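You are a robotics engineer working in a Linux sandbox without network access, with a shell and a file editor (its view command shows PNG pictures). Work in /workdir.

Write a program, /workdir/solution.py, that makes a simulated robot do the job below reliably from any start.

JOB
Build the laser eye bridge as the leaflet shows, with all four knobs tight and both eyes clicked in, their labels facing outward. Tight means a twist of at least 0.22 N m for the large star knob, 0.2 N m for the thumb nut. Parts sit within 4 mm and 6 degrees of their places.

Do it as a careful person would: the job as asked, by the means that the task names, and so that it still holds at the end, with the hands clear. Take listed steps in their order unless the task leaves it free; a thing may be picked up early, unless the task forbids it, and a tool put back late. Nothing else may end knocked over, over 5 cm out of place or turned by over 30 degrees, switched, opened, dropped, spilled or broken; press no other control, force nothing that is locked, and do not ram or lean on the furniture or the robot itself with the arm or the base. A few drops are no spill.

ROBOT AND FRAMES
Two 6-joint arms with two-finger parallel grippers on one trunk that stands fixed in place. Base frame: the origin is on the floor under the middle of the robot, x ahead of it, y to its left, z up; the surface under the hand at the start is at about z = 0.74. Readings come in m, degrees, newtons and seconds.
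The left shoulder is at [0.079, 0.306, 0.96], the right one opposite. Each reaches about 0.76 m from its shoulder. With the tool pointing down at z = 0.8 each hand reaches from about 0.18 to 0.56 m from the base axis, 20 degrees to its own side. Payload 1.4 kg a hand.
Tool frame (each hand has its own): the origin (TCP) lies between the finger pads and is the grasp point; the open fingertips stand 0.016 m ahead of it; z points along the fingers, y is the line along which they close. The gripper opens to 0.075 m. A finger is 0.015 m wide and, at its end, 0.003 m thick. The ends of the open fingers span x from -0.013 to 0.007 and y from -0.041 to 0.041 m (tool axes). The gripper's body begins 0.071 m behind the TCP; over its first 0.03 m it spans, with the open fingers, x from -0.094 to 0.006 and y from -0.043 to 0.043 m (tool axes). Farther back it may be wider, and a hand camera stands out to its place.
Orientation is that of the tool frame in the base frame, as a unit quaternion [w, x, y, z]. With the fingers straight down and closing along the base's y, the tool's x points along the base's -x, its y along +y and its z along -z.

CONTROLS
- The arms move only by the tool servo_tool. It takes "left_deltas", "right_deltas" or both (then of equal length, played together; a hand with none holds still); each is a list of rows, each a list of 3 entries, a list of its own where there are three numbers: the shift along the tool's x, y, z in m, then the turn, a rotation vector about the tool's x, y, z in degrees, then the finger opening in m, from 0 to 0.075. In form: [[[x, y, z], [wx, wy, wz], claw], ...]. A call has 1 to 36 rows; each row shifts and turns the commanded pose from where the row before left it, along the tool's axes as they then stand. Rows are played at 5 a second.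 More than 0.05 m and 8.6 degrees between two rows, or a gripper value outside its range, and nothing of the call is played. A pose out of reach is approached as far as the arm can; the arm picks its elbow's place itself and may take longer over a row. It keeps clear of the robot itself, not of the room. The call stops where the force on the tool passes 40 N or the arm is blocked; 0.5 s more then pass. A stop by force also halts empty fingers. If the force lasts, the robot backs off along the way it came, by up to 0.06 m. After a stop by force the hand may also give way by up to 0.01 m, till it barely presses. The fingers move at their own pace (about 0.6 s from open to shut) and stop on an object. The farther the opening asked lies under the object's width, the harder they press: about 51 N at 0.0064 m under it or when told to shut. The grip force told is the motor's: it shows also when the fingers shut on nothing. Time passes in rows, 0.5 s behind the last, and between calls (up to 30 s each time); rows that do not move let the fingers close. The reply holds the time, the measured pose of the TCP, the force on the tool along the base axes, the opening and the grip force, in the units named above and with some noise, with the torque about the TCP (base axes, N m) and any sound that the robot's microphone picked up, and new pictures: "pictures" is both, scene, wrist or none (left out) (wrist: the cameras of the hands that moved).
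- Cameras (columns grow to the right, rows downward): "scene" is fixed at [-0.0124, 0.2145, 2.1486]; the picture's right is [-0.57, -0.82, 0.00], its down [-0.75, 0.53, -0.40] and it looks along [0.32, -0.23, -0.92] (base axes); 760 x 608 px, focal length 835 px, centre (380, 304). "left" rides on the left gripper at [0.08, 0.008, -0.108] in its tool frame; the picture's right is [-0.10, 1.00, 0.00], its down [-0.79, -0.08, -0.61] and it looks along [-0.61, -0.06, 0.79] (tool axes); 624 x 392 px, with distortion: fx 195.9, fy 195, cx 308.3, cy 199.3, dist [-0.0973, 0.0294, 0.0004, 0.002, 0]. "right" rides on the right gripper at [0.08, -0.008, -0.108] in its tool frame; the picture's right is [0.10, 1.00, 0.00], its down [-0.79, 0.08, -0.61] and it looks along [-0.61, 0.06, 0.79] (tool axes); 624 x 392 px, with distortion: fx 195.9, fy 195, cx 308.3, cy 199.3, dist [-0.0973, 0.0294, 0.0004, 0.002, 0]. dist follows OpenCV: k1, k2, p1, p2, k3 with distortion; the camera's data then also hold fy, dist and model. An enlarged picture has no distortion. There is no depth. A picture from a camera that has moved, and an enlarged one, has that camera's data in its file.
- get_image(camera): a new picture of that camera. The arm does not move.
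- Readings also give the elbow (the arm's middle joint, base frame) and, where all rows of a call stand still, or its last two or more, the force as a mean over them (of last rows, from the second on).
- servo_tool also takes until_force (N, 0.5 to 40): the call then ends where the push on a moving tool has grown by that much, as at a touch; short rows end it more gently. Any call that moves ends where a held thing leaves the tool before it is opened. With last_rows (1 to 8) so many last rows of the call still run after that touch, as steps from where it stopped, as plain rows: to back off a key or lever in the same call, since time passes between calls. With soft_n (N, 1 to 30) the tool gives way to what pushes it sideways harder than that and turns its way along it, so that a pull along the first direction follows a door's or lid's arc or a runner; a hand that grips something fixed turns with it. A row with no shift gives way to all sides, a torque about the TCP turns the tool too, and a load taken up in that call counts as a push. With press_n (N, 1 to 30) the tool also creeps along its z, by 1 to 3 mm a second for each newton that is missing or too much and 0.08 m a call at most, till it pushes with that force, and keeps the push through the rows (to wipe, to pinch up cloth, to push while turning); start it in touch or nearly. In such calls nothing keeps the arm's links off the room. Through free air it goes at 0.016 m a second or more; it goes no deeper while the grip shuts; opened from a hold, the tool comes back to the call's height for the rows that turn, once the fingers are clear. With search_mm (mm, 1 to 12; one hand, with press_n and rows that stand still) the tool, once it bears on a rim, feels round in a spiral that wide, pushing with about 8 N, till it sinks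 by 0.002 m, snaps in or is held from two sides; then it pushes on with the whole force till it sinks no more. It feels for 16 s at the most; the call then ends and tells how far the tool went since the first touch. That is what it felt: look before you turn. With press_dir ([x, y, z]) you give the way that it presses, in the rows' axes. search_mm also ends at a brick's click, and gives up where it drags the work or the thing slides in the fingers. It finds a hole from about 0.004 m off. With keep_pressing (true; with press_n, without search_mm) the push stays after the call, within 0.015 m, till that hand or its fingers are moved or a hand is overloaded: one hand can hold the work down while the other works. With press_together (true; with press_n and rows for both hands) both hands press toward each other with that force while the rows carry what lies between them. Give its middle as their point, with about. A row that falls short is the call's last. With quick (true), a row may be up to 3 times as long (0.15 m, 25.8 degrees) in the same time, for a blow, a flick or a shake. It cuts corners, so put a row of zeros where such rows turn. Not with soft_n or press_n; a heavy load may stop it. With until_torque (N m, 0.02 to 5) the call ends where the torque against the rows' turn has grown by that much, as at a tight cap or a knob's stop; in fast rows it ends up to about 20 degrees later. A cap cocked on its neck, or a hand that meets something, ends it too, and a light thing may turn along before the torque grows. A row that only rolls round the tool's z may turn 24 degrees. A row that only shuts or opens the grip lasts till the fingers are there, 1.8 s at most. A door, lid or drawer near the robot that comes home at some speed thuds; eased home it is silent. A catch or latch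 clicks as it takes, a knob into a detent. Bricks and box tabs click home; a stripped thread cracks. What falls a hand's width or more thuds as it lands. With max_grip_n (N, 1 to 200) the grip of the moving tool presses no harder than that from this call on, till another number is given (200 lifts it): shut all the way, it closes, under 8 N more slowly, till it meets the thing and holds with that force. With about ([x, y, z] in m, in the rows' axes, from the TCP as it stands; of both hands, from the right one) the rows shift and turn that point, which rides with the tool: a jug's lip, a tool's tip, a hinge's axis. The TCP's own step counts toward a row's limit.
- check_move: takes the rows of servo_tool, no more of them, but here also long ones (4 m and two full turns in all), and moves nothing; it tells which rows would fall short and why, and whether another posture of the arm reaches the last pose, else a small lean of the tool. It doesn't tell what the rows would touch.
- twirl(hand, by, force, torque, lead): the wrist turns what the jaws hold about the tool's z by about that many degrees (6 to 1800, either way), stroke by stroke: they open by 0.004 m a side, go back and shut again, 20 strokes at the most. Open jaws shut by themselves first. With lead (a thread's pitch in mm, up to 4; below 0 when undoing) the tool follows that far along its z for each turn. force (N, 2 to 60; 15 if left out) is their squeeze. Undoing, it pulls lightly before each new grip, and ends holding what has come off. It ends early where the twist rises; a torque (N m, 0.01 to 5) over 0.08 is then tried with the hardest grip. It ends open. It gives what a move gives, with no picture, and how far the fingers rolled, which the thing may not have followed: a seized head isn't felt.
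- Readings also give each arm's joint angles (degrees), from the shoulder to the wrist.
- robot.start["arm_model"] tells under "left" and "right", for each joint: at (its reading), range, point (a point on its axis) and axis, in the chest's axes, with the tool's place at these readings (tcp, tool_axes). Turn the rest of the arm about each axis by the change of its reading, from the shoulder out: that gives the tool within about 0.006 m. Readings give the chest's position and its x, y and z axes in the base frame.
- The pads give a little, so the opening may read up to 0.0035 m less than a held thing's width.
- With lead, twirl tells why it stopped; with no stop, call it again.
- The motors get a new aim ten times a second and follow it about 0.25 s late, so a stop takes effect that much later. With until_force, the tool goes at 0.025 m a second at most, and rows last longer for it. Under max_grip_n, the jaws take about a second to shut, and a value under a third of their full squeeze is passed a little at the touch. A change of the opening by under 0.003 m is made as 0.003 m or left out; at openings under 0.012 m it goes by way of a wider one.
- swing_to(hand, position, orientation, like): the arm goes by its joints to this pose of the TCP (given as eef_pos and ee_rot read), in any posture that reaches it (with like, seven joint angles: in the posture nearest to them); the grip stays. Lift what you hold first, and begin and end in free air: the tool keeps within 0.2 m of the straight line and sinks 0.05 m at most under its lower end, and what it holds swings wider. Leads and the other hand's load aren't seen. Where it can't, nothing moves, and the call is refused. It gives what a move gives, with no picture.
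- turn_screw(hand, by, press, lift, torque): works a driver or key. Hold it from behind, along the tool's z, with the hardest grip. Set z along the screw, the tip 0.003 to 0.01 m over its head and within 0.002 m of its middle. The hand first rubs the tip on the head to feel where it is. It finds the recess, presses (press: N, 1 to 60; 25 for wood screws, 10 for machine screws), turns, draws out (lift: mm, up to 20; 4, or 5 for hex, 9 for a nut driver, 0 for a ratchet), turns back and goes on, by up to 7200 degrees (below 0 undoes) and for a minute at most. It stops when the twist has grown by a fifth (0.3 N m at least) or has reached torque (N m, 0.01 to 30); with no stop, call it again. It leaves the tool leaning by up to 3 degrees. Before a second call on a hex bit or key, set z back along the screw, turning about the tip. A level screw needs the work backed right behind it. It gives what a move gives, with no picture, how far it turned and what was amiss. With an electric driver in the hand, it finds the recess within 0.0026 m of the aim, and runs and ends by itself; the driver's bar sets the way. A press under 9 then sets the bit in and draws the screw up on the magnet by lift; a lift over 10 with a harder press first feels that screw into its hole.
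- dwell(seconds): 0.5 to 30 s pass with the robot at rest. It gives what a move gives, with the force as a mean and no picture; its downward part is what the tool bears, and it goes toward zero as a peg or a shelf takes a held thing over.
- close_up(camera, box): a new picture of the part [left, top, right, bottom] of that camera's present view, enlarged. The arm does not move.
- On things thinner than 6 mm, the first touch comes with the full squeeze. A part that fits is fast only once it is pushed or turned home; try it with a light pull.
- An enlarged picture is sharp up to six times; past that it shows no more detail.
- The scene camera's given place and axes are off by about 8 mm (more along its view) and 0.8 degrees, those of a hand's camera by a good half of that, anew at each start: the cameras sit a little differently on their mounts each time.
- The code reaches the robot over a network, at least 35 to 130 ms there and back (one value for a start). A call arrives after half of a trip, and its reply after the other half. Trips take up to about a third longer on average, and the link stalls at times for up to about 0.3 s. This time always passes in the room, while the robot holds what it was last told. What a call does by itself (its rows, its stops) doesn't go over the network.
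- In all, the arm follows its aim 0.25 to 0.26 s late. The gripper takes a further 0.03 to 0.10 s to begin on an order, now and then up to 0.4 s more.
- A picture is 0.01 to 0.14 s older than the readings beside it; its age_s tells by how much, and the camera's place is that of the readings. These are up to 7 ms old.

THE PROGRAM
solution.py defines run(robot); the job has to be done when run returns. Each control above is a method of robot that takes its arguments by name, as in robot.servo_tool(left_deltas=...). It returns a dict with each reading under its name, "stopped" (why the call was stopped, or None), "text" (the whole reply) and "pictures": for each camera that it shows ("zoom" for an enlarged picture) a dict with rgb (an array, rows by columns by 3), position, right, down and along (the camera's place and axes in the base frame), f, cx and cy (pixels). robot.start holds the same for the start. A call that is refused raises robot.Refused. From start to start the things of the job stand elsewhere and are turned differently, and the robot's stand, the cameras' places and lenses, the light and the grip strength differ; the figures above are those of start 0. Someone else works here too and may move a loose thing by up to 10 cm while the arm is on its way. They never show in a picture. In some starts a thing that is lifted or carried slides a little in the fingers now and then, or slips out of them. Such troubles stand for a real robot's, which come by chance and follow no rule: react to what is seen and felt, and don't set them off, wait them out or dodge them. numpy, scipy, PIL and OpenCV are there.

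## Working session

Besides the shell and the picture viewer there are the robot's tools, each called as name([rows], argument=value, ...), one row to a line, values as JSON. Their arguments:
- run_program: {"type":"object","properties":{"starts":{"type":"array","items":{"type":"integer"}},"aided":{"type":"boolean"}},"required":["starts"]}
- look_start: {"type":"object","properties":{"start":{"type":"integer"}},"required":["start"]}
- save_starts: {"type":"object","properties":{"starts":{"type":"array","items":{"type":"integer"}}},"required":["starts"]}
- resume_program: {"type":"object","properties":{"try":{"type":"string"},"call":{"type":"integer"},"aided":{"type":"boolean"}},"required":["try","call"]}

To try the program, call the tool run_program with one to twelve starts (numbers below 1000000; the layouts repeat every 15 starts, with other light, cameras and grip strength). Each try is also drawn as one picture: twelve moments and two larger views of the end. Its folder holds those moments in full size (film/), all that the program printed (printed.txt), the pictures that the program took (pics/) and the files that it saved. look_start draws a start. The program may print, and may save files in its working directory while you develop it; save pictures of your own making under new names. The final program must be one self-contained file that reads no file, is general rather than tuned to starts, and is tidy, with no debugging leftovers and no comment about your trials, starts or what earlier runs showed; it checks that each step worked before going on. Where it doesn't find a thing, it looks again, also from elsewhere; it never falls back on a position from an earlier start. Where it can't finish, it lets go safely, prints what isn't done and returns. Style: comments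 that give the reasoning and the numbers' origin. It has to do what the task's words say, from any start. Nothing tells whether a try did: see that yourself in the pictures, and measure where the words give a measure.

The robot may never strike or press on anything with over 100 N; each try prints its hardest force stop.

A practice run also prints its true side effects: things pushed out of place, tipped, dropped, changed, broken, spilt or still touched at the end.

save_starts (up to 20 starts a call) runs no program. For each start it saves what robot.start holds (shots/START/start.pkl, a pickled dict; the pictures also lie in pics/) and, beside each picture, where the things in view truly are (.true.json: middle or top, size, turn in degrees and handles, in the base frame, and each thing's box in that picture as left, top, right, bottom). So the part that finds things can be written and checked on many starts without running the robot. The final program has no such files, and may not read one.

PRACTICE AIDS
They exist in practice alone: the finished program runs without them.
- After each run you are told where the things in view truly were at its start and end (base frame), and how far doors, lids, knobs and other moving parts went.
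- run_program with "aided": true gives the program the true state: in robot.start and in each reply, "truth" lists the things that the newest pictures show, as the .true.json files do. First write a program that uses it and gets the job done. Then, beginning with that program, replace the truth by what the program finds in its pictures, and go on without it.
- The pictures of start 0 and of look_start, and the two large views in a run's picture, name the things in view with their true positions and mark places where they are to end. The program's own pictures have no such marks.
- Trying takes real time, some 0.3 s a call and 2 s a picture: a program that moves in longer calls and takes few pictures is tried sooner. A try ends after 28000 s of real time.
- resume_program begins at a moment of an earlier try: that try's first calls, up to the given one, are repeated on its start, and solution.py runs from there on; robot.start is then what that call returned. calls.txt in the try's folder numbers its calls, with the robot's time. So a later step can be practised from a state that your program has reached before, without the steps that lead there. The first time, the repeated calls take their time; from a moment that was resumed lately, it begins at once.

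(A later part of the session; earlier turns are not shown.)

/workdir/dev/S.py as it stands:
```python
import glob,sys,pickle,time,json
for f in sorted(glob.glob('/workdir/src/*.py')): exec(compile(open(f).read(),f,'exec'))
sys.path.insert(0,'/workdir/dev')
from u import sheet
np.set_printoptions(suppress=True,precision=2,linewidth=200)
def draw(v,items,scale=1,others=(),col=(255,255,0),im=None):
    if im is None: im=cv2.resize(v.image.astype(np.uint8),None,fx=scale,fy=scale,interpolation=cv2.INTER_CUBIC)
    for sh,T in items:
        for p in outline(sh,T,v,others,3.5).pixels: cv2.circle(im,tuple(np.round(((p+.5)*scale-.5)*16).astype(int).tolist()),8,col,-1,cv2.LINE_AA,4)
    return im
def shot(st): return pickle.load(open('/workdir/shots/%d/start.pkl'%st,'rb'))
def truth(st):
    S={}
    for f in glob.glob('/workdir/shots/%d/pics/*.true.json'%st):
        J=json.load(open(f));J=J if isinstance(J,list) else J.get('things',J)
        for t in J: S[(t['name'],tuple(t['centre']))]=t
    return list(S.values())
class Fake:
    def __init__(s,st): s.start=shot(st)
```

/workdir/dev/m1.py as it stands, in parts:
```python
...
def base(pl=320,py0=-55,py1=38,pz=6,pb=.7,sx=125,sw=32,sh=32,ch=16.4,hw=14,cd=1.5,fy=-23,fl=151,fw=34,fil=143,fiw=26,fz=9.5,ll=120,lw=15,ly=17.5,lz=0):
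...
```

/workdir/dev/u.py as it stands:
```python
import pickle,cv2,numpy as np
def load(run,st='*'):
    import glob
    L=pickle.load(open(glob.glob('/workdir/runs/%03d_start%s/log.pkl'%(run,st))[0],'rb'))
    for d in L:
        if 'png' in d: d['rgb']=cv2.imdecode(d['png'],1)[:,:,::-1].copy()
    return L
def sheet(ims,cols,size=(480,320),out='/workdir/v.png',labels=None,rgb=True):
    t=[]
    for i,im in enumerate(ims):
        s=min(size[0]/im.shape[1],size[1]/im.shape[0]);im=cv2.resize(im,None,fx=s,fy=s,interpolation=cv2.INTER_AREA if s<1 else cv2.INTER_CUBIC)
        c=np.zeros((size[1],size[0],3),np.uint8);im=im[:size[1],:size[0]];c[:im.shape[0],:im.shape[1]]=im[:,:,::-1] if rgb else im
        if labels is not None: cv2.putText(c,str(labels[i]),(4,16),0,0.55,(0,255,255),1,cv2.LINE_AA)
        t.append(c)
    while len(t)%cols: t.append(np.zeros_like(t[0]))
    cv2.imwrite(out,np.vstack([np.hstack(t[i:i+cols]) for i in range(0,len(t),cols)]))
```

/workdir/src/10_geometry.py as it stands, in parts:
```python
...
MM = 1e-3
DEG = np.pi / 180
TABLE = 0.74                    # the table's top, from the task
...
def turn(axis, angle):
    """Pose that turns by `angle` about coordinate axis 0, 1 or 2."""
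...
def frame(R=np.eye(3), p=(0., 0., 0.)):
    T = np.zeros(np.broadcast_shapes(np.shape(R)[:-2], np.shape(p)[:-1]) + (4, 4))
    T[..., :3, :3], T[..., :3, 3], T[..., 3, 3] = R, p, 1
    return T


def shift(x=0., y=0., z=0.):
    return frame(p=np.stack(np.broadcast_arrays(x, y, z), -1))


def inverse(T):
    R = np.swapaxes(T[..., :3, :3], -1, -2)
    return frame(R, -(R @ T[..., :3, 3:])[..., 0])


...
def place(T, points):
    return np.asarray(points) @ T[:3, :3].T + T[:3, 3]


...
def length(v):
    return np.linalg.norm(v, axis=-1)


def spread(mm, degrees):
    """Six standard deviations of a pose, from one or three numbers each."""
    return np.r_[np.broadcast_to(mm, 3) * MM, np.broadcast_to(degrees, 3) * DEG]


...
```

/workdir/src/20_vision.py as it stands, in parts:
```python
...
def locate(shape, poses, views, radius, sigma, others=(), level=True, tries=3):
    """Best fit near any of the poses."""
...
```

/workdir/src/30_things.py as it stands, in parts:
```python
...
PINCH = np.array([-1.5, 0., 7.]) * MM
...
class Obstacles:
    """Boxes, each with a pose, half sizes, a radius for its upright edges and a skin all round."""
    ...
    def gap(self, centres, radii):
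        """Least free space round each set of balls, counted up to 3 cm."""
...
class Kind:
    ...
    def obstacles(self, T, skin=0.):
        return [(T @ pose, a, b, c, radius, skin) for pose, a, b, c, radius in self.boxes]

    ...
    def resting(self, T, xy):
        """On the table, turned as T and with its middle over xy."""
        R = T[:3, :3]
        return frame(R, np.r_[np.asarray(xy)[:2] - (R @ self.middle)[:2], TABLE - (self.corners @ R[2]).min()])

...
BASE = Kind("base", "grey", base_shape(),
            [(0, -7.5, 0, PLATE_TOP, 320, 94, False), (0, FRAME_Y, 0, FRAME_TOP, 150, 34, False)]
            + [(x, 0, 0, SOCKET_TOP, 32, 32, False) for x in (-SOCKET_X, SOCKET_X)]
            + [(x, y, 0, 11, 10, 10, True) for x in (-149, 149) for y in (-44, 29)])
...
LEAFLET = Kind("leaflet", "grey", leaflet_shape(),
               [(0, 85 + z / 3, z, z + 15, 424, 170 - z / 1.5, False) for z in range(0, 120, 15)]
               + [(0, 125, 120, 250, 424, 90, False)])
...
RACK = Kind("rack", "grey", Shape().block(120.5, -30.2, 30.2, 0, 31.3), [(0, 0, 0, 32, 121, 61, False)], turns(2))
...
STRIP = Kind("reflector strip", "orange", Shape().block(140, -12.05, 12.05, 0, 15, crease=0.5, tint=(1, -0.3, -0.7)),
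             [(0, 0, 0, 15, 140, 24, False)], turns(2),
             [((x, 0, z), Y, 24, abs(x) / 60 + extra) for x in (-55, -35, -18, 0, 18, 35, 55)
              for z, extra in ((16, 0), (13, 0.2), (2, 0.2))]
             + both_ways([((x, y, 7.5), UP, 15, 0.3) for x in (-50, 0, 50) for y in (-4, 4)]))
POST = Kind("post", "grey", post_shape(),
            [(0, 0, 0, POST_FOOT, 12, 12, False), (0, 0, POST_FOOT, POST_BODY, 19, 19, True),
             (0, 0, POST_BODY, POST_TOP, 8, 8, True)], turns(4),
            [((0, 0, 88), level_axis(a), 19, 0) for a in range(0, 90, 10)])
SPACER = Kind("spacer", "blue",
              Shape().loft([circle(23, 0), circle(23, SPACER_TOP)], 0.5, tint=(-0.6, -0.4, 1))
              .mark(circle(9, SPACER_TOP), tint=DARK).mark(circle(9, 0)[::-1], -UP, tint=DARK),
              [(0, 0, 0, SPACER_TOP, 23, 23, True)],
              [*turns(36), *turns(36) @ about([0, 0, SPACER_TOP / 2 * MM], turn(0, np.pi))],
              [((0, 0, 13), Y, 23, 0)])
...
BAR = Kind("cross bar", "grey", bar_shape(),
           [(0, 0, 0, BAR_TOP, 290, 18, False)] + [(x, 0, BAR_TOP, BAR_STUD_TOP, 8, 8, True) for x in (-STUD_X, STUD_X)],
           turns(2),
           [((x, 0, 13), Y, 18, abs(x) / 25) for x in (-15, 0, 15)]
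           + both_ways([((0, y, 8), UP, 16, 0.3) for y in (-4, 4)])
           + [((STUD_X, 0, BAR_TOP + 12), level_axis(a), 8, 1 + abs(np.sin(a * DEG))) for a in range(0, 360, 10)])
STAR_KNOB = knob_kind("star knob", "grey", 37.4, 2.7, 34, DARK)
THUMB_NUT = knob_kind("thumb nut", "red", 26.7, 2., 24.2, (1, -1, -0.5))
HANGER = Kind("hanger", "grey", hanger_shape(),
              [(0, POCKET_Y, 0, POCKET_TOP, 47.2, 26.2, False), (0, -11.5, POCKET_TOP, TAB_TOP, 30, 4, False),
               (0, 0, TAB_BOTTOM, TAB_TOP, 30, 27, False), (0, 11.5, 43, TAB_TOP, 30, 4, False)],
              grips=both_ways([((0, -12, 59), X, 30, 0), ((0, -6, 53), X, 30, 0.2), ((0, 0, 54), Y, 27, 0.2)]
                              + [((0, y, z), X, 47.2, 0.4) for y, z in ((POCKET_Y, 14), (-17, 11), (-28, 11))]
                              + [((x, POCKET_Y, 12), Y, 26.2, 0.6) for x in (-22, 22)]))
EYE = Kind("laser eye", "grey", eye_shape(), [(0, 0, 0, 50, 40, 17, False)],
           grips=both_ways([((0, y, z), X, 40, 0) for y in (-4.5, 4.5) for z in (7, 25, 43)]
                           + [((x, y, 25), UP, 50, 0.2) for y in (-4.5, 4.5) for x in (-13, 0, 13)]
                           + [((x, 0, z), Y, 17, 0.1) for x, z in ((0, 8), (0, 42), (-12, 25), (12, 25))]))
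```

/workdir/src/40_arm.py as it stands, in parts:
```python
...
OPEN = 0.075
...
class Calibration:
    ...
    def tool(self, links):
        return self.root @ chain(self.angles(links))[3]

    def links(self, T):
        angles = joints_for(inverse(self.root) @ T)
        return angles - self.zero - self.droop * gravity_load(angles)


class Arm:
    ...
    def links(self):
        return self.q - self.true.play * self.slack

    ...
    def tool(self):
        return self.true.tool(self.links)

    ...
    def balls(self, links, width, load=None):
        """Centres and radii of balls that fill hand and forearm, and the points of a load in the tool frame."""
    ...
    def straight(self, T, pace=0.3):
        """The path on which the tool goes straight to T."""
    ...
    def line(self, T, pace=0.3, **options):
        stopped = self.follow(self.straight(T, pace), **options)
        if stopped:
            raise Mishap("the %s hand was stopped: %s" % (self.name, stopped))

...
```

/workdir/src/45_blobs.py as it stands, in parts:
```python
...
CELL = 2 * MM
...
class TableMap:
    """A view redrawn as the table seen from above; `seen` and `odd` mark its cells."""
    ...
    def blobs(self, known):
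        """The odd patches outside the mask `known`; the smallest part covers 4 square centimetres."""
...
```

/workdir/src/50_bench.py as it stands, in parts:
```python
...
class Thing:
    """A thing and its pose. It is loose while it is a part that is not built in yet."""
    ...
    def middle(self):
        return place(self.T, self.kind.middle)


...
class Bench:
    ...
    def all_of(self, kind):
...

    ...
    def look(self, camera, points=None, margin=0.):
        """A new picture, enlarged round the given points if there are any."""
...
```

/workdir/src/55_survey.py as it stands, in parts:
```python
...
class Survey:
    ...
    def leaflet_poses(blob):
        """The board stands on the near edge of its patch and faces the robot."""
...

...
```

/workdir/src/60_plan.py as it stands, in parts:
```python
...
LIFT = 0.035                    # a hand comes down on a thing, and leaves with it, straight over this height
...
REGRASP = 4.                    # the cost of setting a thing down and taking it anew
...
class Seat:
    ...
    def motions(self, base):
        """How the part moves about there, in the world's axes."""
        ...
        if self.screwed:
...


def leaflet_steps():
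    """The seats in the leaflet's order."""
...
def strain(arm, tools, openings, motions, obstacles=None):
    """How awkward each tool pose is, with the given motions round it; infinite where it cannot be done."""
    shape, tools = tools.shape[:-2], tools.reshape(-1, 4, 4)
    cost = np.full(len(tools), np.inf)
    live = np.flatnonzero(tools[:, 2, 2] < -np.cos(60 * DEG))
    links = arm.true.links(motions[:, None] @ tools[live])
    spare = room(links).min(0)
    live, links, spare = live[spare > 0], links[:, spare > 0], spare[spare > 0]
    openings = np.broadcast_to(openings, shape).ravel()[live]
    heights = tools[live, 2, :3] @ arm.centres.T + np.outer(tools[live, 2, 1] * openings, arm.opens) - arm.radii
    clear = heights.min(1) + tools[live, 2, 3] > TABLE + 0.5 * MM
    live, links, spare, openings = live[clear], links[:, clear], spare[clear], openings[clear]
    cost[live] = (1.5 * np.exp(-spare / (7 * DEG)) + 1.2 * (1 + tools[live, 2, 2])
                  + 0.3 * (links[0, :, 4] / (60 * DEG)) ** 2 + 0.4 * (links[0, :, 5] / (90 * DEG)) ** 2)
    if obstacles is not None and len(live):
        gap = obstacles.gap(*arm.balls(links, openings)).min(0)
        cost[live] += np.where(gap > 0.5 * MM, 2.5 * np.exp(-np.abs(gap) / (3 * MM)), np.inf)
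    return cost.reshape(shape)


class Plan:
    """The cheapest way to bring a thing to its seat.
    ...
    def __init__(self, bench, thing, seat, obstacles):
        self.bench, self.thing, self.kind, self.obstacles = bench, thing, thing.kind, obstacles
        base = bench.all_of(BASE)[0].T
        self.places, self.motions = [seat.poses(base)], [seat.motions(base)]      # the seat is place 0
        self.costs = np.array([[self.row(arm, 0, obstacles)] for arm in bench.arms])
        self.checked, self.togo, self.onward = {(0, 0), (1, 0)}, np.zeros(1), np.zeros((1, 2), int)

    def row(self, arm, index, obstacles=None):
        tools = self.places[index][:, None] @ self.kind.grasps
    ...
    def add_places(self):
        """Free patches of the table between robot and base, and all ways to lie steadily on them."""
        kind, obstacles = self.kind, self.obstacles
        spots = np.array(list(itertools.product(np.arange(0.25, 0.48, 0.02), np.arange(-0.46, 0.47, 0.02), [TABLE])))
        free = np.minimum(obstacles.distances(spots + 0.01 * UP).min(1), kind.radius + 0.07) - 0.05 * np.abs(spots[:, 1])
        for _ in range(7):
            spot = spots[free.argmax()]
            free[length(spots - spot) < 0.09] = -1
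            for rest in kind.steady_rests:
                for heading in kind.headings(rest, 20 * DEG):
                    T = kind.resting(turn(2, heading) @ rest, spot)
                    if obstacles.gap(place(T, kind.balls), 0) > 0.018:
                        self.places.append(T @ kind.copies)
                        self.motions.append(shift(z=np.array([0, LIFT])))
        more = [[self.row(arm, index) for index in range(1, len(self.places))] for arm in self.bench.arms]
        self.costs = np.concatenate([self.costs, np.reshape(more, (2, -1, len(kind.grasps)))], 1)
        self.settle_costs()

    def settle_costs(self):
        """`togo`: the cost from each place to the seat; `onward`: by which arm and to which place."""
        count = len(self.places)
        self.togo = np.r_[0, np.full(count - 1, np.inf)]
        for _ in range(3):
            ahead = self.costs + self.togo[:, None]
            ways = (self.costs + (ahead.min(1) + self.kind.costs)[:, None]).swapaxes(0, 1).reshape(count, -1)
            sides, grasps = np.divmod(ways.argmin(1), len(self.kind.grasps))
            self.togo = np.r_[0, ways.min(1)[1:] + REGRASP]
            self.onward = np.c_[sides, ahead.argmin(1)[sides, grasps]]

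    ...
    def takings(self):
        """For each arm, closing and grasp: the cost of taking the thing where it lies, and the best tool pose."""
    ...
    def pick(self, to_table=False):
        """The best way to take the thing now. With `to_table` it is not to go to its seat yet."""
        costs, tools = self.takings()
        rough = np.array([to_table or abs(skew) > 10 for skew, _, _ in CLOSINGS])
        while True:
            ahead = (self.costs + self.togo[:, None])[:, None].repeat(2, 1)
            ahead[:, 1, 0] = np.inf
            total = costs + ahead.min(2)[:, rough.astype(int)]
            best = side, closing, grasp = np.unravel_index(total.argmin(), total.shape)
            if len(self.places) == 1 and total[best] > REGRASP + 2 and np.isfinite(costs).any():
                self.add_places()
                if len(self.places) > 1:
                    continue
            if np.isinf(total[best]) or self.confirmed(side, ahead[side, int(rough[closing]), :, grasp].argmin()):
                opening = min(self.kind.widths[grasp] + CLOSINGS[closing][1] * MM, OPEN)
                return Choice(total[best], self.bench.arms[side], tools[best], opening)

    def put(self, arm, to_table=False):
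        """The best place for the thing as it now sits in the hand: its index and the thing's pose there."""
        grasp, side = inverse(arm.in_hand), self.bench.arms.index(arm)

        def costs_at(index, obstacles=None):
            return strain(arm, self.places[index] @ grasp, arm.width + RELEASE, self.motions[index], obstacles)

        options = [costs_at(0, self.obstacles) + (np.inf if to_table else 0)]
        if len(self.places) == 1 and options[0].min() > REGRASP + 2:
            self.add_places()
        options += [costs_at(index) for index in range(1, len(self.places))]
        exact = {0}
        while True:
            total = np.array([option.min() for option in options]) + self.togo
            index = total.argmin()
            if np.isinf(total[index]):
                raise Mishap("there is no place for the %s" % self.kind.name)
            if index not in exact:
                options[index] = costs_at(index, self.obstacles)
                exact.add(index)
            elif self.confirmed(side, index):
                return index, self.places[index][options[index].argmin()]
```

```bash
cd /workdir; python - <<'E'
p='src/60_plan.py';s=open(p).read()
s=s.replace('''        self.checked, self.togo, self.onward = {(0, 0), (1, 0)}, np.zeros(1), np.zeros((1, 2), int)
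''','''        self.checked, self.togo, self.onward = {(0, 0), (1, 0)}, np.zeros(1), np.zeros((1, 2), int)
        self.fees = [0.]
''')
s=s.replace('''                        self.motions.append(shift(z=np.array([0, LIFT])))
''','''                        self.motions.append(shift(z=np.array([0, LIFT])))
                        self.fees.append(REGRASP + (rest is not kind.rests[0]))
''')
s=s.replace("self.togo = np.r_[0, ways.min(1)[1:] + REGRASP]","self.togo = np.r_[0, ways.min(1)[1:]] + self.fees")
open(p,'w').write(s)
E
cat > dev/world.py <<'E'
exec(open('/workdir/dev/S.py').read())
KN={'cross bar':BAR,'bridge post':POST,'height spacer':SPACER,'sensor hanger':HANGER,'reflector strip':STRIP,'large star knob':STAR_KNOB,'thumb nut':THUMB_NUT,'laser eye':EYE}
class Fake2(Fake):
    def get_image(s,camera): return s.start
    def close_up(s,camera,box): return {'pictures':{'zoom':s.start['pictures'][camera]}}
def world(st):
    b=Bench(Fake2(st));tr=truth(st)
    for t in tr:
        k=KN.get(t['name'])
        if not k: continue
        T=frame(p=t['centre'])@turn(2,t['yaw']*DEG)@turn(0,t['tilt']*DEG)@frame(p=-(k.corners.min(0)+k.corners.max(0))/2)
        if k is not POST: T=k.resting(T,place(T,k.middle))
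        b.things.append(Thing(k,T))
    py=np.mean([t.T[1,3] for t in b.all_of(POST)])
    b.things.append(Thing(RACK,shift(.63,py,TABLE)@turn(2,-90*DEG)))
    b.things.append(Thing(BASE,shift(.51,py-.29,TABLE)@turn(2,-90*DEG)))
    fn='/tmp/leaf%d.pkl'%st
    try: L=pickle.load(open(fn,'rb'))
    except Exception:
        w=b.look(b.scene);tb=TableMap(w,w.mask);s=Survey(b);L=None
        for bl in tb.blobs(np.zeros_like(w.mask)):
            if len(bl.points)*CELL**2>.03:
                f=locate(LEAFLET.shape,s.leaflet_poses(bl),[w],.06,spread([15,15,2],[.4,.4,10]))
                if L is None or f.quality>L[0]: L=(f.quality,f.T)
        pickle.dump(L,open(fn,'wb'))
    if L and L[0]>.5: b.things.append(Thing(LEAFLET,L[1]))
    else: print('no leaflet',st,L and L[0])
    for a in b.arms: a.q=a.aim=a.home.copy()
    b.unknown=[]
    return b
E
cat > dev/t7.py <<'E'
exec(open('/workdir/dev/world.py').read())
def desc(arm,tool):
    q=arm.true.links(tool);return '%s t%2.0f q%s'%(arm.name[0],np.arccos(-tool[2,2])/DEG,np.round(q/DEG).astype(int).tolist())
V=len(sys.argv)==2
for st in map(int,sys.argv[1:]):
    b=world(st);base=b.all_of(BASE)[0].T;line=[];t0=time.time()
    for seat in leaflet_steps():
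        opts=[]
        for th in b.all_of(seat.kind):
            if th.loose:
                ob=Obstacles(b.obstacles([th]).rows[1:]);p=Plan(b,th,seat,ob);opts.append((p.pick(),th,p))
        c,th,p=min(opts,key=lambda o:o[0].cost)
        hops=0;c0=c.cost
        while np.isfinite(c.cost):
            arm=c.arm;arm.in_hand=inverse(c.tool)@th.T
            loc=inverse(th.T)@c.tool;sk=None
            # unskew
            G=(th.kind.copies[:,None]@th.kind.grasps).reshape(-1,4,4);W=np.tile(th.kind.widths,len(th.kind.copies))
            d=length((G@frame(p=PINCH))[:,:3,3]-place(loc,PINCH))*1000+length((G[:,:3,:3]-loc[:3,:3]).reshape(-1,9))+50*abs(G[:,:3,2]@th.T[2,:3]-c.tool[2,2]);j=d.argmin()
            sk=np.arccos(min(1,G[j,:3,1]@loc[:3,1]))/DEG
            arm.in_hand=inverse(G[j]);arm.width=W[j]
            try: i,T=p.put(arm,sk>11)
            except Mishap as e: print(e);c0=np.inf;break
            if V: print('  %-10s %.1f at %s pin %s w%.0f sk%.0f %s -> %s up%s %s'%(th.kind.name[:10],c.cost,(th.middle[:2]/MM).round(),(place(G[j],PINCH)/MM).round(),W[j]/MM,sk,desc(arm,c.tool),(place(T,th.kind.middle)[:2]/MM).round(),T[2,:3].round(),desc(arm,T@G[j])))
            th.T=T;hops+=1;arm.width=OPEN
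            if i==0 or hops>4: break
            p=Plan(b,th,seat,p.obstacles);c=p.pick()
        th.T=base@seat.local;th.loose=False
        line.append('%s %.1f/%d'%(th.kind.name.split()[-1],c0,hops))
    print(st,'yb %.2f'%base[1,3],' '.join(line),'%.0fs'%(time.time()-t0),flush=True)
E
python dev/t7.py 0
```

```text
  reflector  1.4 at [ 450. -437.] pin [ 0.  0. 16.] w24 sk0 r t 0 q[-25, 46, 92, 42, 0, 79] -> [ 488. -100.] up[0. 0. 1.] r t 0 q[30, 61, 60, 58, 0, -60]
  post       1.3 at [630. 220.] pin [ 0.  0. 88.] w19 sk0 l t55 q[-1, 45, 89, -2, 31, 25] -> [ 510. -225.] up[0. 0. 1.] l t55 q[-51, 69, 44, 12, -9, -7]
  post       0.5 at [630. 160.] pin [ 0.  0. 88.] w19 sk0 l t35 q[-13, 54, 62, 29, 4, 6] -> [510.  25.] up[0. 0. 1.] l t35 q[-33, 40, 87, 19, -7, -11]
  spacer     0.6 at [310. 256.] pin [ 0.  0. 13.] w23 sk0 r t35 q[65, 67, 55, 22, -2, -3] -> [ 510. -225.] up[0. 0. 1.] r t35 q[9, 22, 107, 16, 0, -1]
  spacer     0.5 at [450. 337.] pin [ 0.  0. 13.] w23 sk0 l t25 q[5, 32, 121, 3, 0, 0] -> [510.  25.] up[0. 0. 1.] l t25 q[-32, 46, 64, 44, -1, -1]
  cross bar  1.5 at [ 665. -280.] pin [45.  0. 28.] w8 sk0 r t30 q[-2, 68, 48, 34, 4, 7] -> [ 510. -100.] up[0. 0. 1.] r t30 q[21, 29, 87, 36, 10, 19]
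  star knob  1.2 at [461. 251.] pin [ 0.  0. 21.] w34 sk0 r t50 q[55, 77, 42, 11, 5, 5] -> [ 510. -225.] up[0. 0. 1.] r t50 q[6, 11, 119, 0, -10, -9]
  star knob  3.1 at [672.  23.] pin [ 0.  0. 21.] w34 sk10 r t55 q[23, 83, 31, 14, -24, -18] -> [510.  25.] up[0. 0. 1.] r t55 q[32, 30, 97, -1, -15, -10]
  hanger     1.4 at [ 315. -471.] pin [ 0.  0. 54.] w27 sk0 r t 5 q[-32, 33, 105, 46, -1, 6] -> [ 492. -145.] up[0. 0. 1.] r t 5 q[12, 45, 62, 72, -5, 102]
  hanger     1.8 at [ 304. -347.] pin [ 0.  0. 54.] w27 sk0 l t55 q[-67, 73, 46, 6, 6, 4] -> [492. -55.] up[0. 0. 1.] l t55 q[-28, 49, 65, 32, 47, 47]
  thumb nut  0.3 at [309.  96.] pin [ 0. -0. 21.] w24 sk0 r t20 q[58, 46, 90, 24, 0, -1] -> [ 510. -145.] up[0. 0. 1.] r t20 q[18, 39, 66, 58, -11, -31]
  thumb nut  0.9 at [553. 244.] pin [ 0.  0. 21.] w24 sk0 l t40 q[-1, 43, 103, -1, 21, 27] -> [510. -55.] up[0. 0. 1.] l t40 q[-43, 46, 59, 39, -20, -26]
  laser eye  8.6 at [ 414. -272.] pin [ 0.  4. 43.] w40 sk20 l t50 q[-64, 76, 44, 14, -25, -23] -> [370. 160.] up[0. 0. 1.] l t40 q[0, 46, 105, 45, 37, -65]
  laser eye  0.8 at [370. 160.] pin [ 0. -4. 43.] w40 sk0 r t35 q[54, 50, 81, 14, -9, -13] -> [ 488. -145.] up[0. 0. 1.] r t35 q[23, 21, 104, 21, 13, 20]
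  laser eye  11.7 at [ 558. -557.] pin [-13.   4.  25.] w50 sk0 r t20 q[-28, 66, 52, 42, -6, -17] -> [350.  60.] up[0. 1. 0.] r t20 q[54, 47, 89, 32, 16, 53]
  laser eye  6.2 at [350.  60.] pin [ 0.  5. 43.] w40 sk0 r t40 q[42, 39, 113, -1, -29, -40] -> [ 350. -180.] up[0. 0. 1.] r t50 q[-6, 51, 104, 52, -44, 53]
  laser eye  0.9 at [ 350. -180.] pin [ 0. -4. 43.] w40 sk0 l t35 q[-57, 51, 79, 15, 7, 10] -> [488. -55.] up[0. 0. 1.] l t35 q[-45, 49, 59, 46, -24, -39]
0 yb -0.10 strip 1.4/1 post 1.3/1 post 0.5/1 spacer 0.6/1 spacer 0.5/1 bar 1.5/1 knob 1.2/1 knob 3.1/1 hanger 1.4/1 hanger 1.8/1 nut 0.3/1 nut 0.9/1 eye 8.6/2 eye 11.7/3 18s
```

```bash
cd /workdir; python - <<'E'
p='src/60_plan.py';s=open(p).read()
s=s.replace('''    cost[live] = (1.5 * np.exp(-spare / (7 * DEG)) + 1.2 * (1 + tools[live, 2, 2])
                  + 0.3 * (links[0, :, 4] / (60 * DEG)) ** 2 + 0.4 * (links[0, :, 5] / (90 * DEG)) ** 2)
''','''    # Best is an arm that is far from its limits, hardly leans its tool, and keeps its wrist straight.
    cost[live] = (1.5 * np.exp(-spare / (7 * DEG)) + 2 * (1 + tools[live, 2, 2])
                  + (links[0] / (90 * DEG)) ** 2 @ [0.3, 0.5, 0, 0, 0.6, 0.4])
''').replace("total[best] > REGRASP + 2","total[best] > REGRASP + 3").replace("options[0].min() > REGRASP + 2","options[0].min() > REGRASP + 3")
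open(p,'w').write(s)
E
(python dev/t7.py 0 1 2 3 4 5 6 7 > /tmp/a.txt 2>&1 &) ; python dev/t7.py 8 9 10 11 12 13 14; sleep 25; cat /tmp/a.txt
```

```text
8 yb 0.10 strip 3.2/1 post 1.2/1 post 0.9/1 spacer 1.4/1 spacer 1.4/1 bar 1.5/1 knob 1.3/1 knob 3.7/1 hanger 1.9/1 hanger 3.6/1 nut 0.9/1 nut 3.4/1 eye 8.3/2 eye 13.5/3 46s
9 yb 0.10 strip 2.6/1 post 1.2/1 post 0.9/1 spacer 1.2/1 spacer 1.2/1 bar 2.8/1 knob 2.0/1 knob inf/0 hanger 3.4/1 hanger 6.8/2 nut 0.9/1 nut 0.8/1 eye 7.6/2 eye 7.9/2 35s
no leaflet 10 0.4827586206896552
10 yb 0.10 strip 3.2/1 post 1.2/1 post 0.9/1 spacer 1.1/1 spacer 0.9/1 bar 2.7/1 knob 1.4/1 knob 2.0/1 hanger 2.5/1 hanger 2.6/1 nut 1.2/1 nut 0.9/1 eye 7.6/2 eye 8.6/2 29s
11 yb -0.05 strip 1.6/1 post 2.0/1 post 0.9/1 spacer 0.8/1 spacer 2.5/1 bar 2.2/1 knob 4.8/1 knob 1.0/1 hanger 1.7/1 hanger 11.4/2 nut 0.9/1 nut 1.2/1 eye 7.5/2 eye 13.2/3 43s
12 yb 0.10 strip 3.5/1 post 1.2/1 post 0.9/1 spacer 1.0/1 spacer 0.6/1 bar 2.6/1 knob 1.4/1 knob 5.1/1 hanger 3.2/1 hanger 5.5/1 nut 1.5/1 nut 1.5/1 eye 7.5/2 eye 15.0/3 36s
13 yb 0.00 strip 4.9/1 post 1.6/1 post 0.9/1 spacer 1.7/1 spacer 0.6/1 bar 2.0/1 knob 0.8/1 knob 2.7/1 hanger 2.9/1 hanger 5.2/1 nut 1.1/1 nut 2.8/1 eye 12.9/2 eye 13.3/3 43s
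14 yb -0.10 strip 4.8/1 post 2.5/1 post 1.1/1 spacer 0.6/1 spacer 1.0/1 bar 2.2/1 knob 0.8/1 knob 1.5/1 hanger 1.6/1 hanger 3.1/1 nut 3.4/1 nut 9.6/2 eye 7.7/2 eye 13.1/3 44s
0 yb -0.10 strip 1.8/1 post 2.5/1 post 1.1/1 spacer 1.4/1 spacer 0.9/1 bar 2.0/1 knob 2.3/1 knob 4.4/1 hanger 1.6/1 hanger 2.4/1 nut 0.8/1 nut 1.5/1 eye 10.2/2 eye 13.8/3 37s
1 yb 0.00 strip 3.9/1 post 1.6/1 post 0.9/1 spacer 1.7/1 spacer inf/0 bar 1.5/1 knob 1.0/1 knob 1.1/1 hanger 1.7/1 hanger 6.8/2 nut 1.9/1 nut 1.3/1 eye 8.4/2 eye 13.9/3 41s
2 yb 0.00 strip 2.0/1 post 1.6/1 post 0.9/1 spacer 0.8/1 spacer 0.8/1 bar 2.5/1 knob 2.2/1 knob 0.7/1 hanger 3.0/1 hanger 9.2/2 nut 1.5/1 nut 1.8/1 eye 7.7/2 eye 8.9/2 38s
3 yb 0.05 strip 2.5/1 post 1.3/1 post 0.8/1 spacer 0.8/1 spacer 0.6/1 bar 2.5/1 knob 1.8/1 knob 1.5/1 hanger 6.2/1 hanger 11.1/2 nut 1.6/1 nut 1.2/1 eye 10.7/2 eye 12.7/2 37s
4 yb 0.00 strip 2.4/1 post 1.6/1 post 0.9/1 spacer 1.7/1 spacer 0.8/1 bar 2.2/1 knob 0.8/1 knob inf/0 hanger 1.7/1 hanger 1.9/1 nut 1.5/1 nut 1.2/1 eye 7.5/2 eye 14.5/3 37s
5 yb 0.10 strip 3.5/1 post 1.2/1 post 0.9/1 spacer 1.1/1 spacer 1.2/1 bar 2.6/1 knob 1.3/1 knob 0.7/1 hanger 2.4/1 hanger 2.4/1 nut 0.9/1 nut 1.1/1 eye 7.9/2 eye 11.3/2 35s
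6 yb -0.05 strip 12.2/2 post 2.0/1 post 0.9/1 spacer 0.6/1 spacer 1.7/1 bar 1.8/1 knob 3.7/1 knob 0.8/1 hanger 2.0/1 hanger 10.7/2 nut 0.9/1 nut 1.2/1 eye 8.4/2 eye 13.1/3 46s
7 yb -0.05 strip 2.0/1 post 2.0/1 post 0.9/1 spacer 1.8/1 spacer 0.7/1 bar 2.1/1 knob 0.9/1 knob 0.8/1 hanger 3.2/1 hanger 3.3/1 nut 2.1/1 nut 1.2/1 eye 13.0/3 eye 13.2/3 27s
```

```bash
cd /workdir; cat > dev/t8.py <<'E'
exec(open('/workdir/dev/world.py').read())
for st,k in ((1,SPACER),(4,STAR_KNOB),(9,STAR_KNOB)):
    b=world(st);seat=[s for s in leaflet_steps() if s.kind is k][0]
    print(st,[(t.kind.name[:5],(t.middle[:2]/MM).round().tolist()) for t in b.things])
    for th in b.all_of(k):
        for wo in [[]]+[[o] for o in b.things if length(o.middle-th.middle)<.22 and o is not th]+[b.all_of(POST)]:
            p=Plan(b,th,seat,Obstacles(b.obstacles([th]+wo).rows[1:]));c,t=p.takings();print('  ',th.middle[:2]/MM,[o.kind.name for o in wo],c.min((1,2)))
E
python dev/t8.py; python dev/t7.py 9
```

```text
1 [('cross', [523.0, -354.0]), ('post', [630.0, 320.0]), ('space', [587.0, 391.0]), ('hange', [442.0, -220.0]), ('post', [630.0, 260.0]), ('space', [734.0, 270.0]), ('hange', [359.0, -19.0]), ('refle', [713.0, -452.0]), ('star ', [425.0, -20.0]), ('thumb', [434.0, 263.0]), ('laser', [360.0, -243.0]), ('star ', [349.0, 432.0]), ('thumb', [581.0, 160.0]), ('laser', [598.0, -122.0]), ('rack', [630.0, 290.0]), ('base', [501.0, 0.0]), ('leafl', [813.0, -3.0])]
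   [587. 391.] [] [0.45  inf]
   [587. 391.] ['post'] [0.45  inf]
   [587. 391.] ['post'] [0.45  inf]
   [587. 391.] ['spacer'] [0.45  inf]
   [587. 391.] ['thumb nut'] [0.45  inf]
   [587. 391.] ['rack'] [0.38  inf]
   [587. 391.] ['post', 'post'] [0.45  inf]
   [734. 270.] [] [inf inf]
   [734. 270.] ['post'] [inf inf]
   [734. 270.] ['spacer'] [inf inf]
   [734. 270.] ['post'] [inf inf]
   [734. 270.] ['thumb nut'] [inf inf]
   [734. 270.] ['rack'] [inf inf]
   [734. 270.] ['post', 'post'] [inf inf]
4 [('cross', [616.0, -102.0]), ('post', [630.0, 320.0]), ('space', [563.0, 277.0]), ('hange', [413.0, -142.0]), ('post', [630.0, 260.0]), ('space', [564.0, 164.0]), ('hange', [431.0, -318.0]), ('refle', [328.0, -421.0]), ('star ', [339.0, 60.0]), ('thumb', [471.0, 470.0]), ('laser', [582.0, -392.0]), ('star ', [567.0, 81.0]), ('thumb', [398.0, 384.0]), ('laser', [704.0, -262.0]), ('rack', [630.0, 290.0]), ('base', [501.0, 0.0]), ('leafl', [860.0, 13.0])]
   [339.  60.] [] [0.19 0.31]
   [339.  60.] ['hanger'] [0.19 0.31]
   [339.  60.] ['base'] [0.19 0.31]
   [339.  60.] ['post', 'post'] [0.19 0.31]
   [567.  81.] [] [0.67 1.21]
   [567.  81.] ['cross bar'] [0.67 1.21]
   [567.  81.] ['spacer'] [0.67 1.21]
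   [567.  81.] ['post'] [0.67 1.21]
   [567.  81.] ['spacer'] [0.67 1.21]
   [567.  81.] ['rack'] [0.67 1.21]
   [567.  81.] ['base'] [0.49 1.02]
   [567.  81.] ['post', 'post'] [0.67 1.21]
9 [('cross', [662.0, -242.0]), ('post', [630.0, 420.0]), ('space', [599.0, 532.0]), ('hange', [422.0, -258.0]), ('post', [630.0, 360.0]), ('space', [251.0, 452.0]), ('hange', [592.0, -342.0]), ('refle', [405.0, -138.0]), ('star ', [594.0, 244.0]), ('thumb', [382.0, 141.0]), ('laser', [562.0, -103.0]), ('star ', [566.0, 144.0]), ('thumb', [442.0, 299.0]), ('laser', [405.0, 16.0]), ('rack', [630.0, 390.0]), ('base', [501.0, 100.0]), ('leafl', [866.0, 92.0])]
   [594. 244.] [] [0.43  inf]
   [594. 244.] ['post'] [0.43  inf]
   [594. 244.] ['post'] [0.43  inf]
   [594. 244.] ['star knob'] [0.43  inf]
   [594. 244.] ['thumb nut'] [0.43  inf]
   [594. 244.] ['rack'] [0.43  inf]
   [594. 244.] ['base'] [0.43  inf]
   [594. 244.] ['post', 'post'] [0.43  inf]
   [566. 144.] [] [0.84 1.66]
   [566. 144.] ['star knob'] [0.84 1.66]
   [566. 144.] ['thumb nut'] [0.84 1.66]
   [566. 144.] ['thumb nut'] [0.84 1.66]
   [566. 144.] ['laser eye'] [0.84 1.66]
   [566. 144.] ['base'] [0.37 1.19]
   [566. 144.] ['post', 'post'] [0.84 1.66]
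  reflector  2.6 at [ 405. -138.] pin [ 0.  0. 16.] w24 sk0 l t25 q[-53, 64, 57, 36, -11, -24] -> [488. 100.] up[0. 0. 1.] l t25 q[-21, 50, 81, 39, 23, 67]
  post       1.2 at [630. 360.] pin [ 0.  0. 88.] w19 sk0 l t30 q[5, 56, 56, 39, -8, -13] -> [510. -25.] up[0. 0. 1.] l t30 q[-33, 54, 59, 42, 18, 33]
  post       0.9 at [630. 420.] pin [ 0.  0. 88.] w19 sk0 l t30 q[12, 58, 52, 40, 1, 2] -> [510. 225.] up[0. 0. 1.] l t30 q[-12, 30, 102, 20, -11, -19]
  spacer     1.2 at [599. 532.] pin [ 0.  0. 13.] w23 sk0 l t30 q[23, 66, 56, 28, 0, -1] -> [510. -25.] up[0. 0. 1.] l t30 q[-35, 48, 62, 39, 2, 4]
  spacer     1.2 at [251. 452.] pin [ 0. -0. 13.] w23 sk0 l t15 q[38, 38, 114, 43, 0, 0] -> [510. 225.] up[0. 0. 1.] l t15 q[1, 39, 79, 59, 15, -99]
  cross bar  2.8 at [ 662. -242.] pin [-15.   0.  13.] w18 sk0 r t50 q[6, 55, 89, -15, 2, 2] -> [510. 100.] up[0. 0. 1.] r t50 q[32, 56, 51, 41, -41, -46]
  star knob  2.0 at [594. 244.] pin [ 0.  0. 21.] w34 sk0 l t30 q[-3, 55, 74, 25, 17, 32] -> [510. -25.] up[0. 0. 1.] l t30 q[-39, 55, 40, 61, -18, -35]
  hanger     3.4 at [ 422. -258.] pin [  0. -22.  14.] w47 sk0 l t50 q[-51, 78, 40, 18, 27, 26] -> [492.  55.] up[0. 0. 1.] l t50 q[-37, 29, 110, -2, -28, -26]
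  hanger     6.8 at [ 592. -342.] pin [  0. -12.  59.] w30 sk0 r t30 q[-5, 47, 82, 22, -4, -7] -> [290. 240.] up[0. 0. 1.] r t30 q[67, 60, 57, 33, -2, -3]
  hanger     1.7 at [290. 240.] pin [ 0.  0. 54.] w27 sk0 l t10 q[-19, 25, 120, 44, 0, 1] -> [492. 145.] up[0. 0. 1.] l t10 q[-10, 44, 65, 69, 10, -101]
  thumb nut  0.9 at [442. 299.] pin [ 0.  0. 21.] w24 sk0 l t20 q[-1, 32, 117, 12, -5, -14] -> [510.  55.] up[0. 0. 1.] l t20 q[-30, 50, 46, 66, -10, -28]
  thumb nut  0.8 at [382. 141.] pin [ 0. -0. 21.] w24 sk0 l t20 q[-27, 28, 123, 10, -5, -13] -> [510. 145.] up[0. 0. 1.] l t20 q[-20, 38, 66, 58, -10, -29]
  laser eye  7.6 at [ 562. -103.] pin [ 0.  4. 25.] w40 sk0 r t50 q[11, 60, 74, 24, -46, -61] -> [330. -80.] up[0. 0. 1.] r t40 q[16, 52, 97, 49, -36, 60]
  laser eye  1.4 at [330. -80.] pin [ 0. -4. 43.] w40 sk0 l t30 q[-55, 36, 105, 8, -3, -5] -> [488.  55.] up[0. 0. 1.] l t30 q[-33, 34, 83, 37, -16, -30]
  laser eye  7.9 at [405.  16.] pin [ 0.  4. 43.] w40 sk0 r t35 q[61, 64, 71, 50, 35, -80] -> [350.  60.] up[0. 0. 1.] r t55 q[39, 36, 121, -19, -39, -35]
  laser eye  1.5 at [350.  60.] pin [ 0. -5. 43.] w40 sk0 l t25 q[-35, 28, 117, 21, 20, 53] -> [488. 145.] up[0. 0. 1.] l t25 q[-22, 28, 91, 37, -9, -20]
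9 yb 0.10 strip 2.6/1 post 1.2/1 post 0.9/1 spacer 1.2/1 spacer 1.2/1 bar 2.8/1 knob 2.0/1 knob inf/0 hanger 3.4/1 hanger 6.8/2 nut 0.9/1 nut 0.8/1 eye 7.6/2 eye 7.9/2 18s
```

```bash
cd /workdir; cat > dev/t8.py <<'E'
exec(open('/workdir/dev/world.py').read())
b=world(1);th=[t for t in b.all_of(SPACER) if t.middle[0]>.7][0];arm=b.arms[0]
ob=Obstacles(b.obstacles([th]+b.all_of(POST)).rows[1:])
for z in (13,16,19):
  for lean in (0,-10,10,-20,20):
    A,Tl=np.meshgrid(np.arange(-50,50,2.5),np.arange(30,60,1.));A=A.ravel();Tl=Tl.ravel()
    tools=frame(p=place(th.T,[0,0,z*MM]))@turn(2,A*DEG)@turn(0,lean*DEG)@turn(1,np.pi-Tl*DEG)@frame(p=-PINCH)
    c=strain(arm,tools,.035,shift(z=np.array([0,LIFT])));ok=np.isfinite(c)
    g=np.where(ok,ob.gap(*arm.balls(arm.true.links(tools),.035)),-1);j=g.argmax()
    print(z,lean,ok.sum(),'gap %.1f'%(g[j]/MM),A[j],Tl[j],arm.true.links(tools[j])/DEG)
E
python dev/t8.py; python - <<'E'
exec(open('/workdir/dev/S.py').read())
s=shot(1);im=s['pictures']['scene']['rgb'];cv2.imwrite('/workdir/v.png',cv2.resize(im[100:450,50:450],None,fx=2.2,fy=2.2,interpolation=cv2.INTER_CUBIC)[:,:,::-1])
E
```

```text
13 0 154 gap 0.1 27.5 52.0 [ -8.    81.89  33.52  18.08 -27.31 -23.71]
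13 -10 0 gap -1000.0 -50.0 30.0 [ 2.35 86.7  13.76 66.98 29.31 46.45]
13 10 0 gap -1000.0 -50.0 30.0 [-1.01 87.01 13.76 51.57 16.24 47.71]
13 -20 0 gap -1000.0 -50.0 30.0 [ 3.82 87.39 13.76 74.7  35.48 47.15]
13 20 0 gap -1000.0 -50.0 30.0 [-2.83 88.17 13.76 43.35  9.55 49.63]
16 0 181 gap 0.9 30.0 52.0 [ -8.38  84.2   27.84  22.53 -29.38 -25.99]
16 -10 183 gap 9.9 32.5 48.0 [ -6.18  79.82  35.57  19.54 -22.01 -34.02]
16 10 211 gap 8.1 -45.0 50.0 [ 2.65 83.23 29.11 23.93 29.49 40.4 ]
16 -20 0 gap -1000.0 -50.0 30.0 [ 3.82 87.13 13.76 74.95 35.48 47.15]
16 20 0 gap -1000.0 -50.0 30.0 [-2.83 87.85 13.76 43.67  9.55 49.63]
19 0 238 gap 2.3 30.0 52.0 [ -8.38  83.81  27.95  22.82 -29.38 -25.99]
19 -10 241 gap 10.3 32.5 49.0 [ -6.36  78.39  38.42  17.29 -22.7  -33.82]
19 10 271 gap 9.0 -47.5 52.0 [ 3.44 83.23 29.35 23.39 33.09 42.28]
19 -20 308 gap 11.8 37.5 39.0 [ -3.21  81.77  28.81  27.4  -12.1  -43.24]
19 20 351 gap 10.2 -47.5 40.0 [-0.87 81.75 29.06 27.59 16.75 47.64]
```

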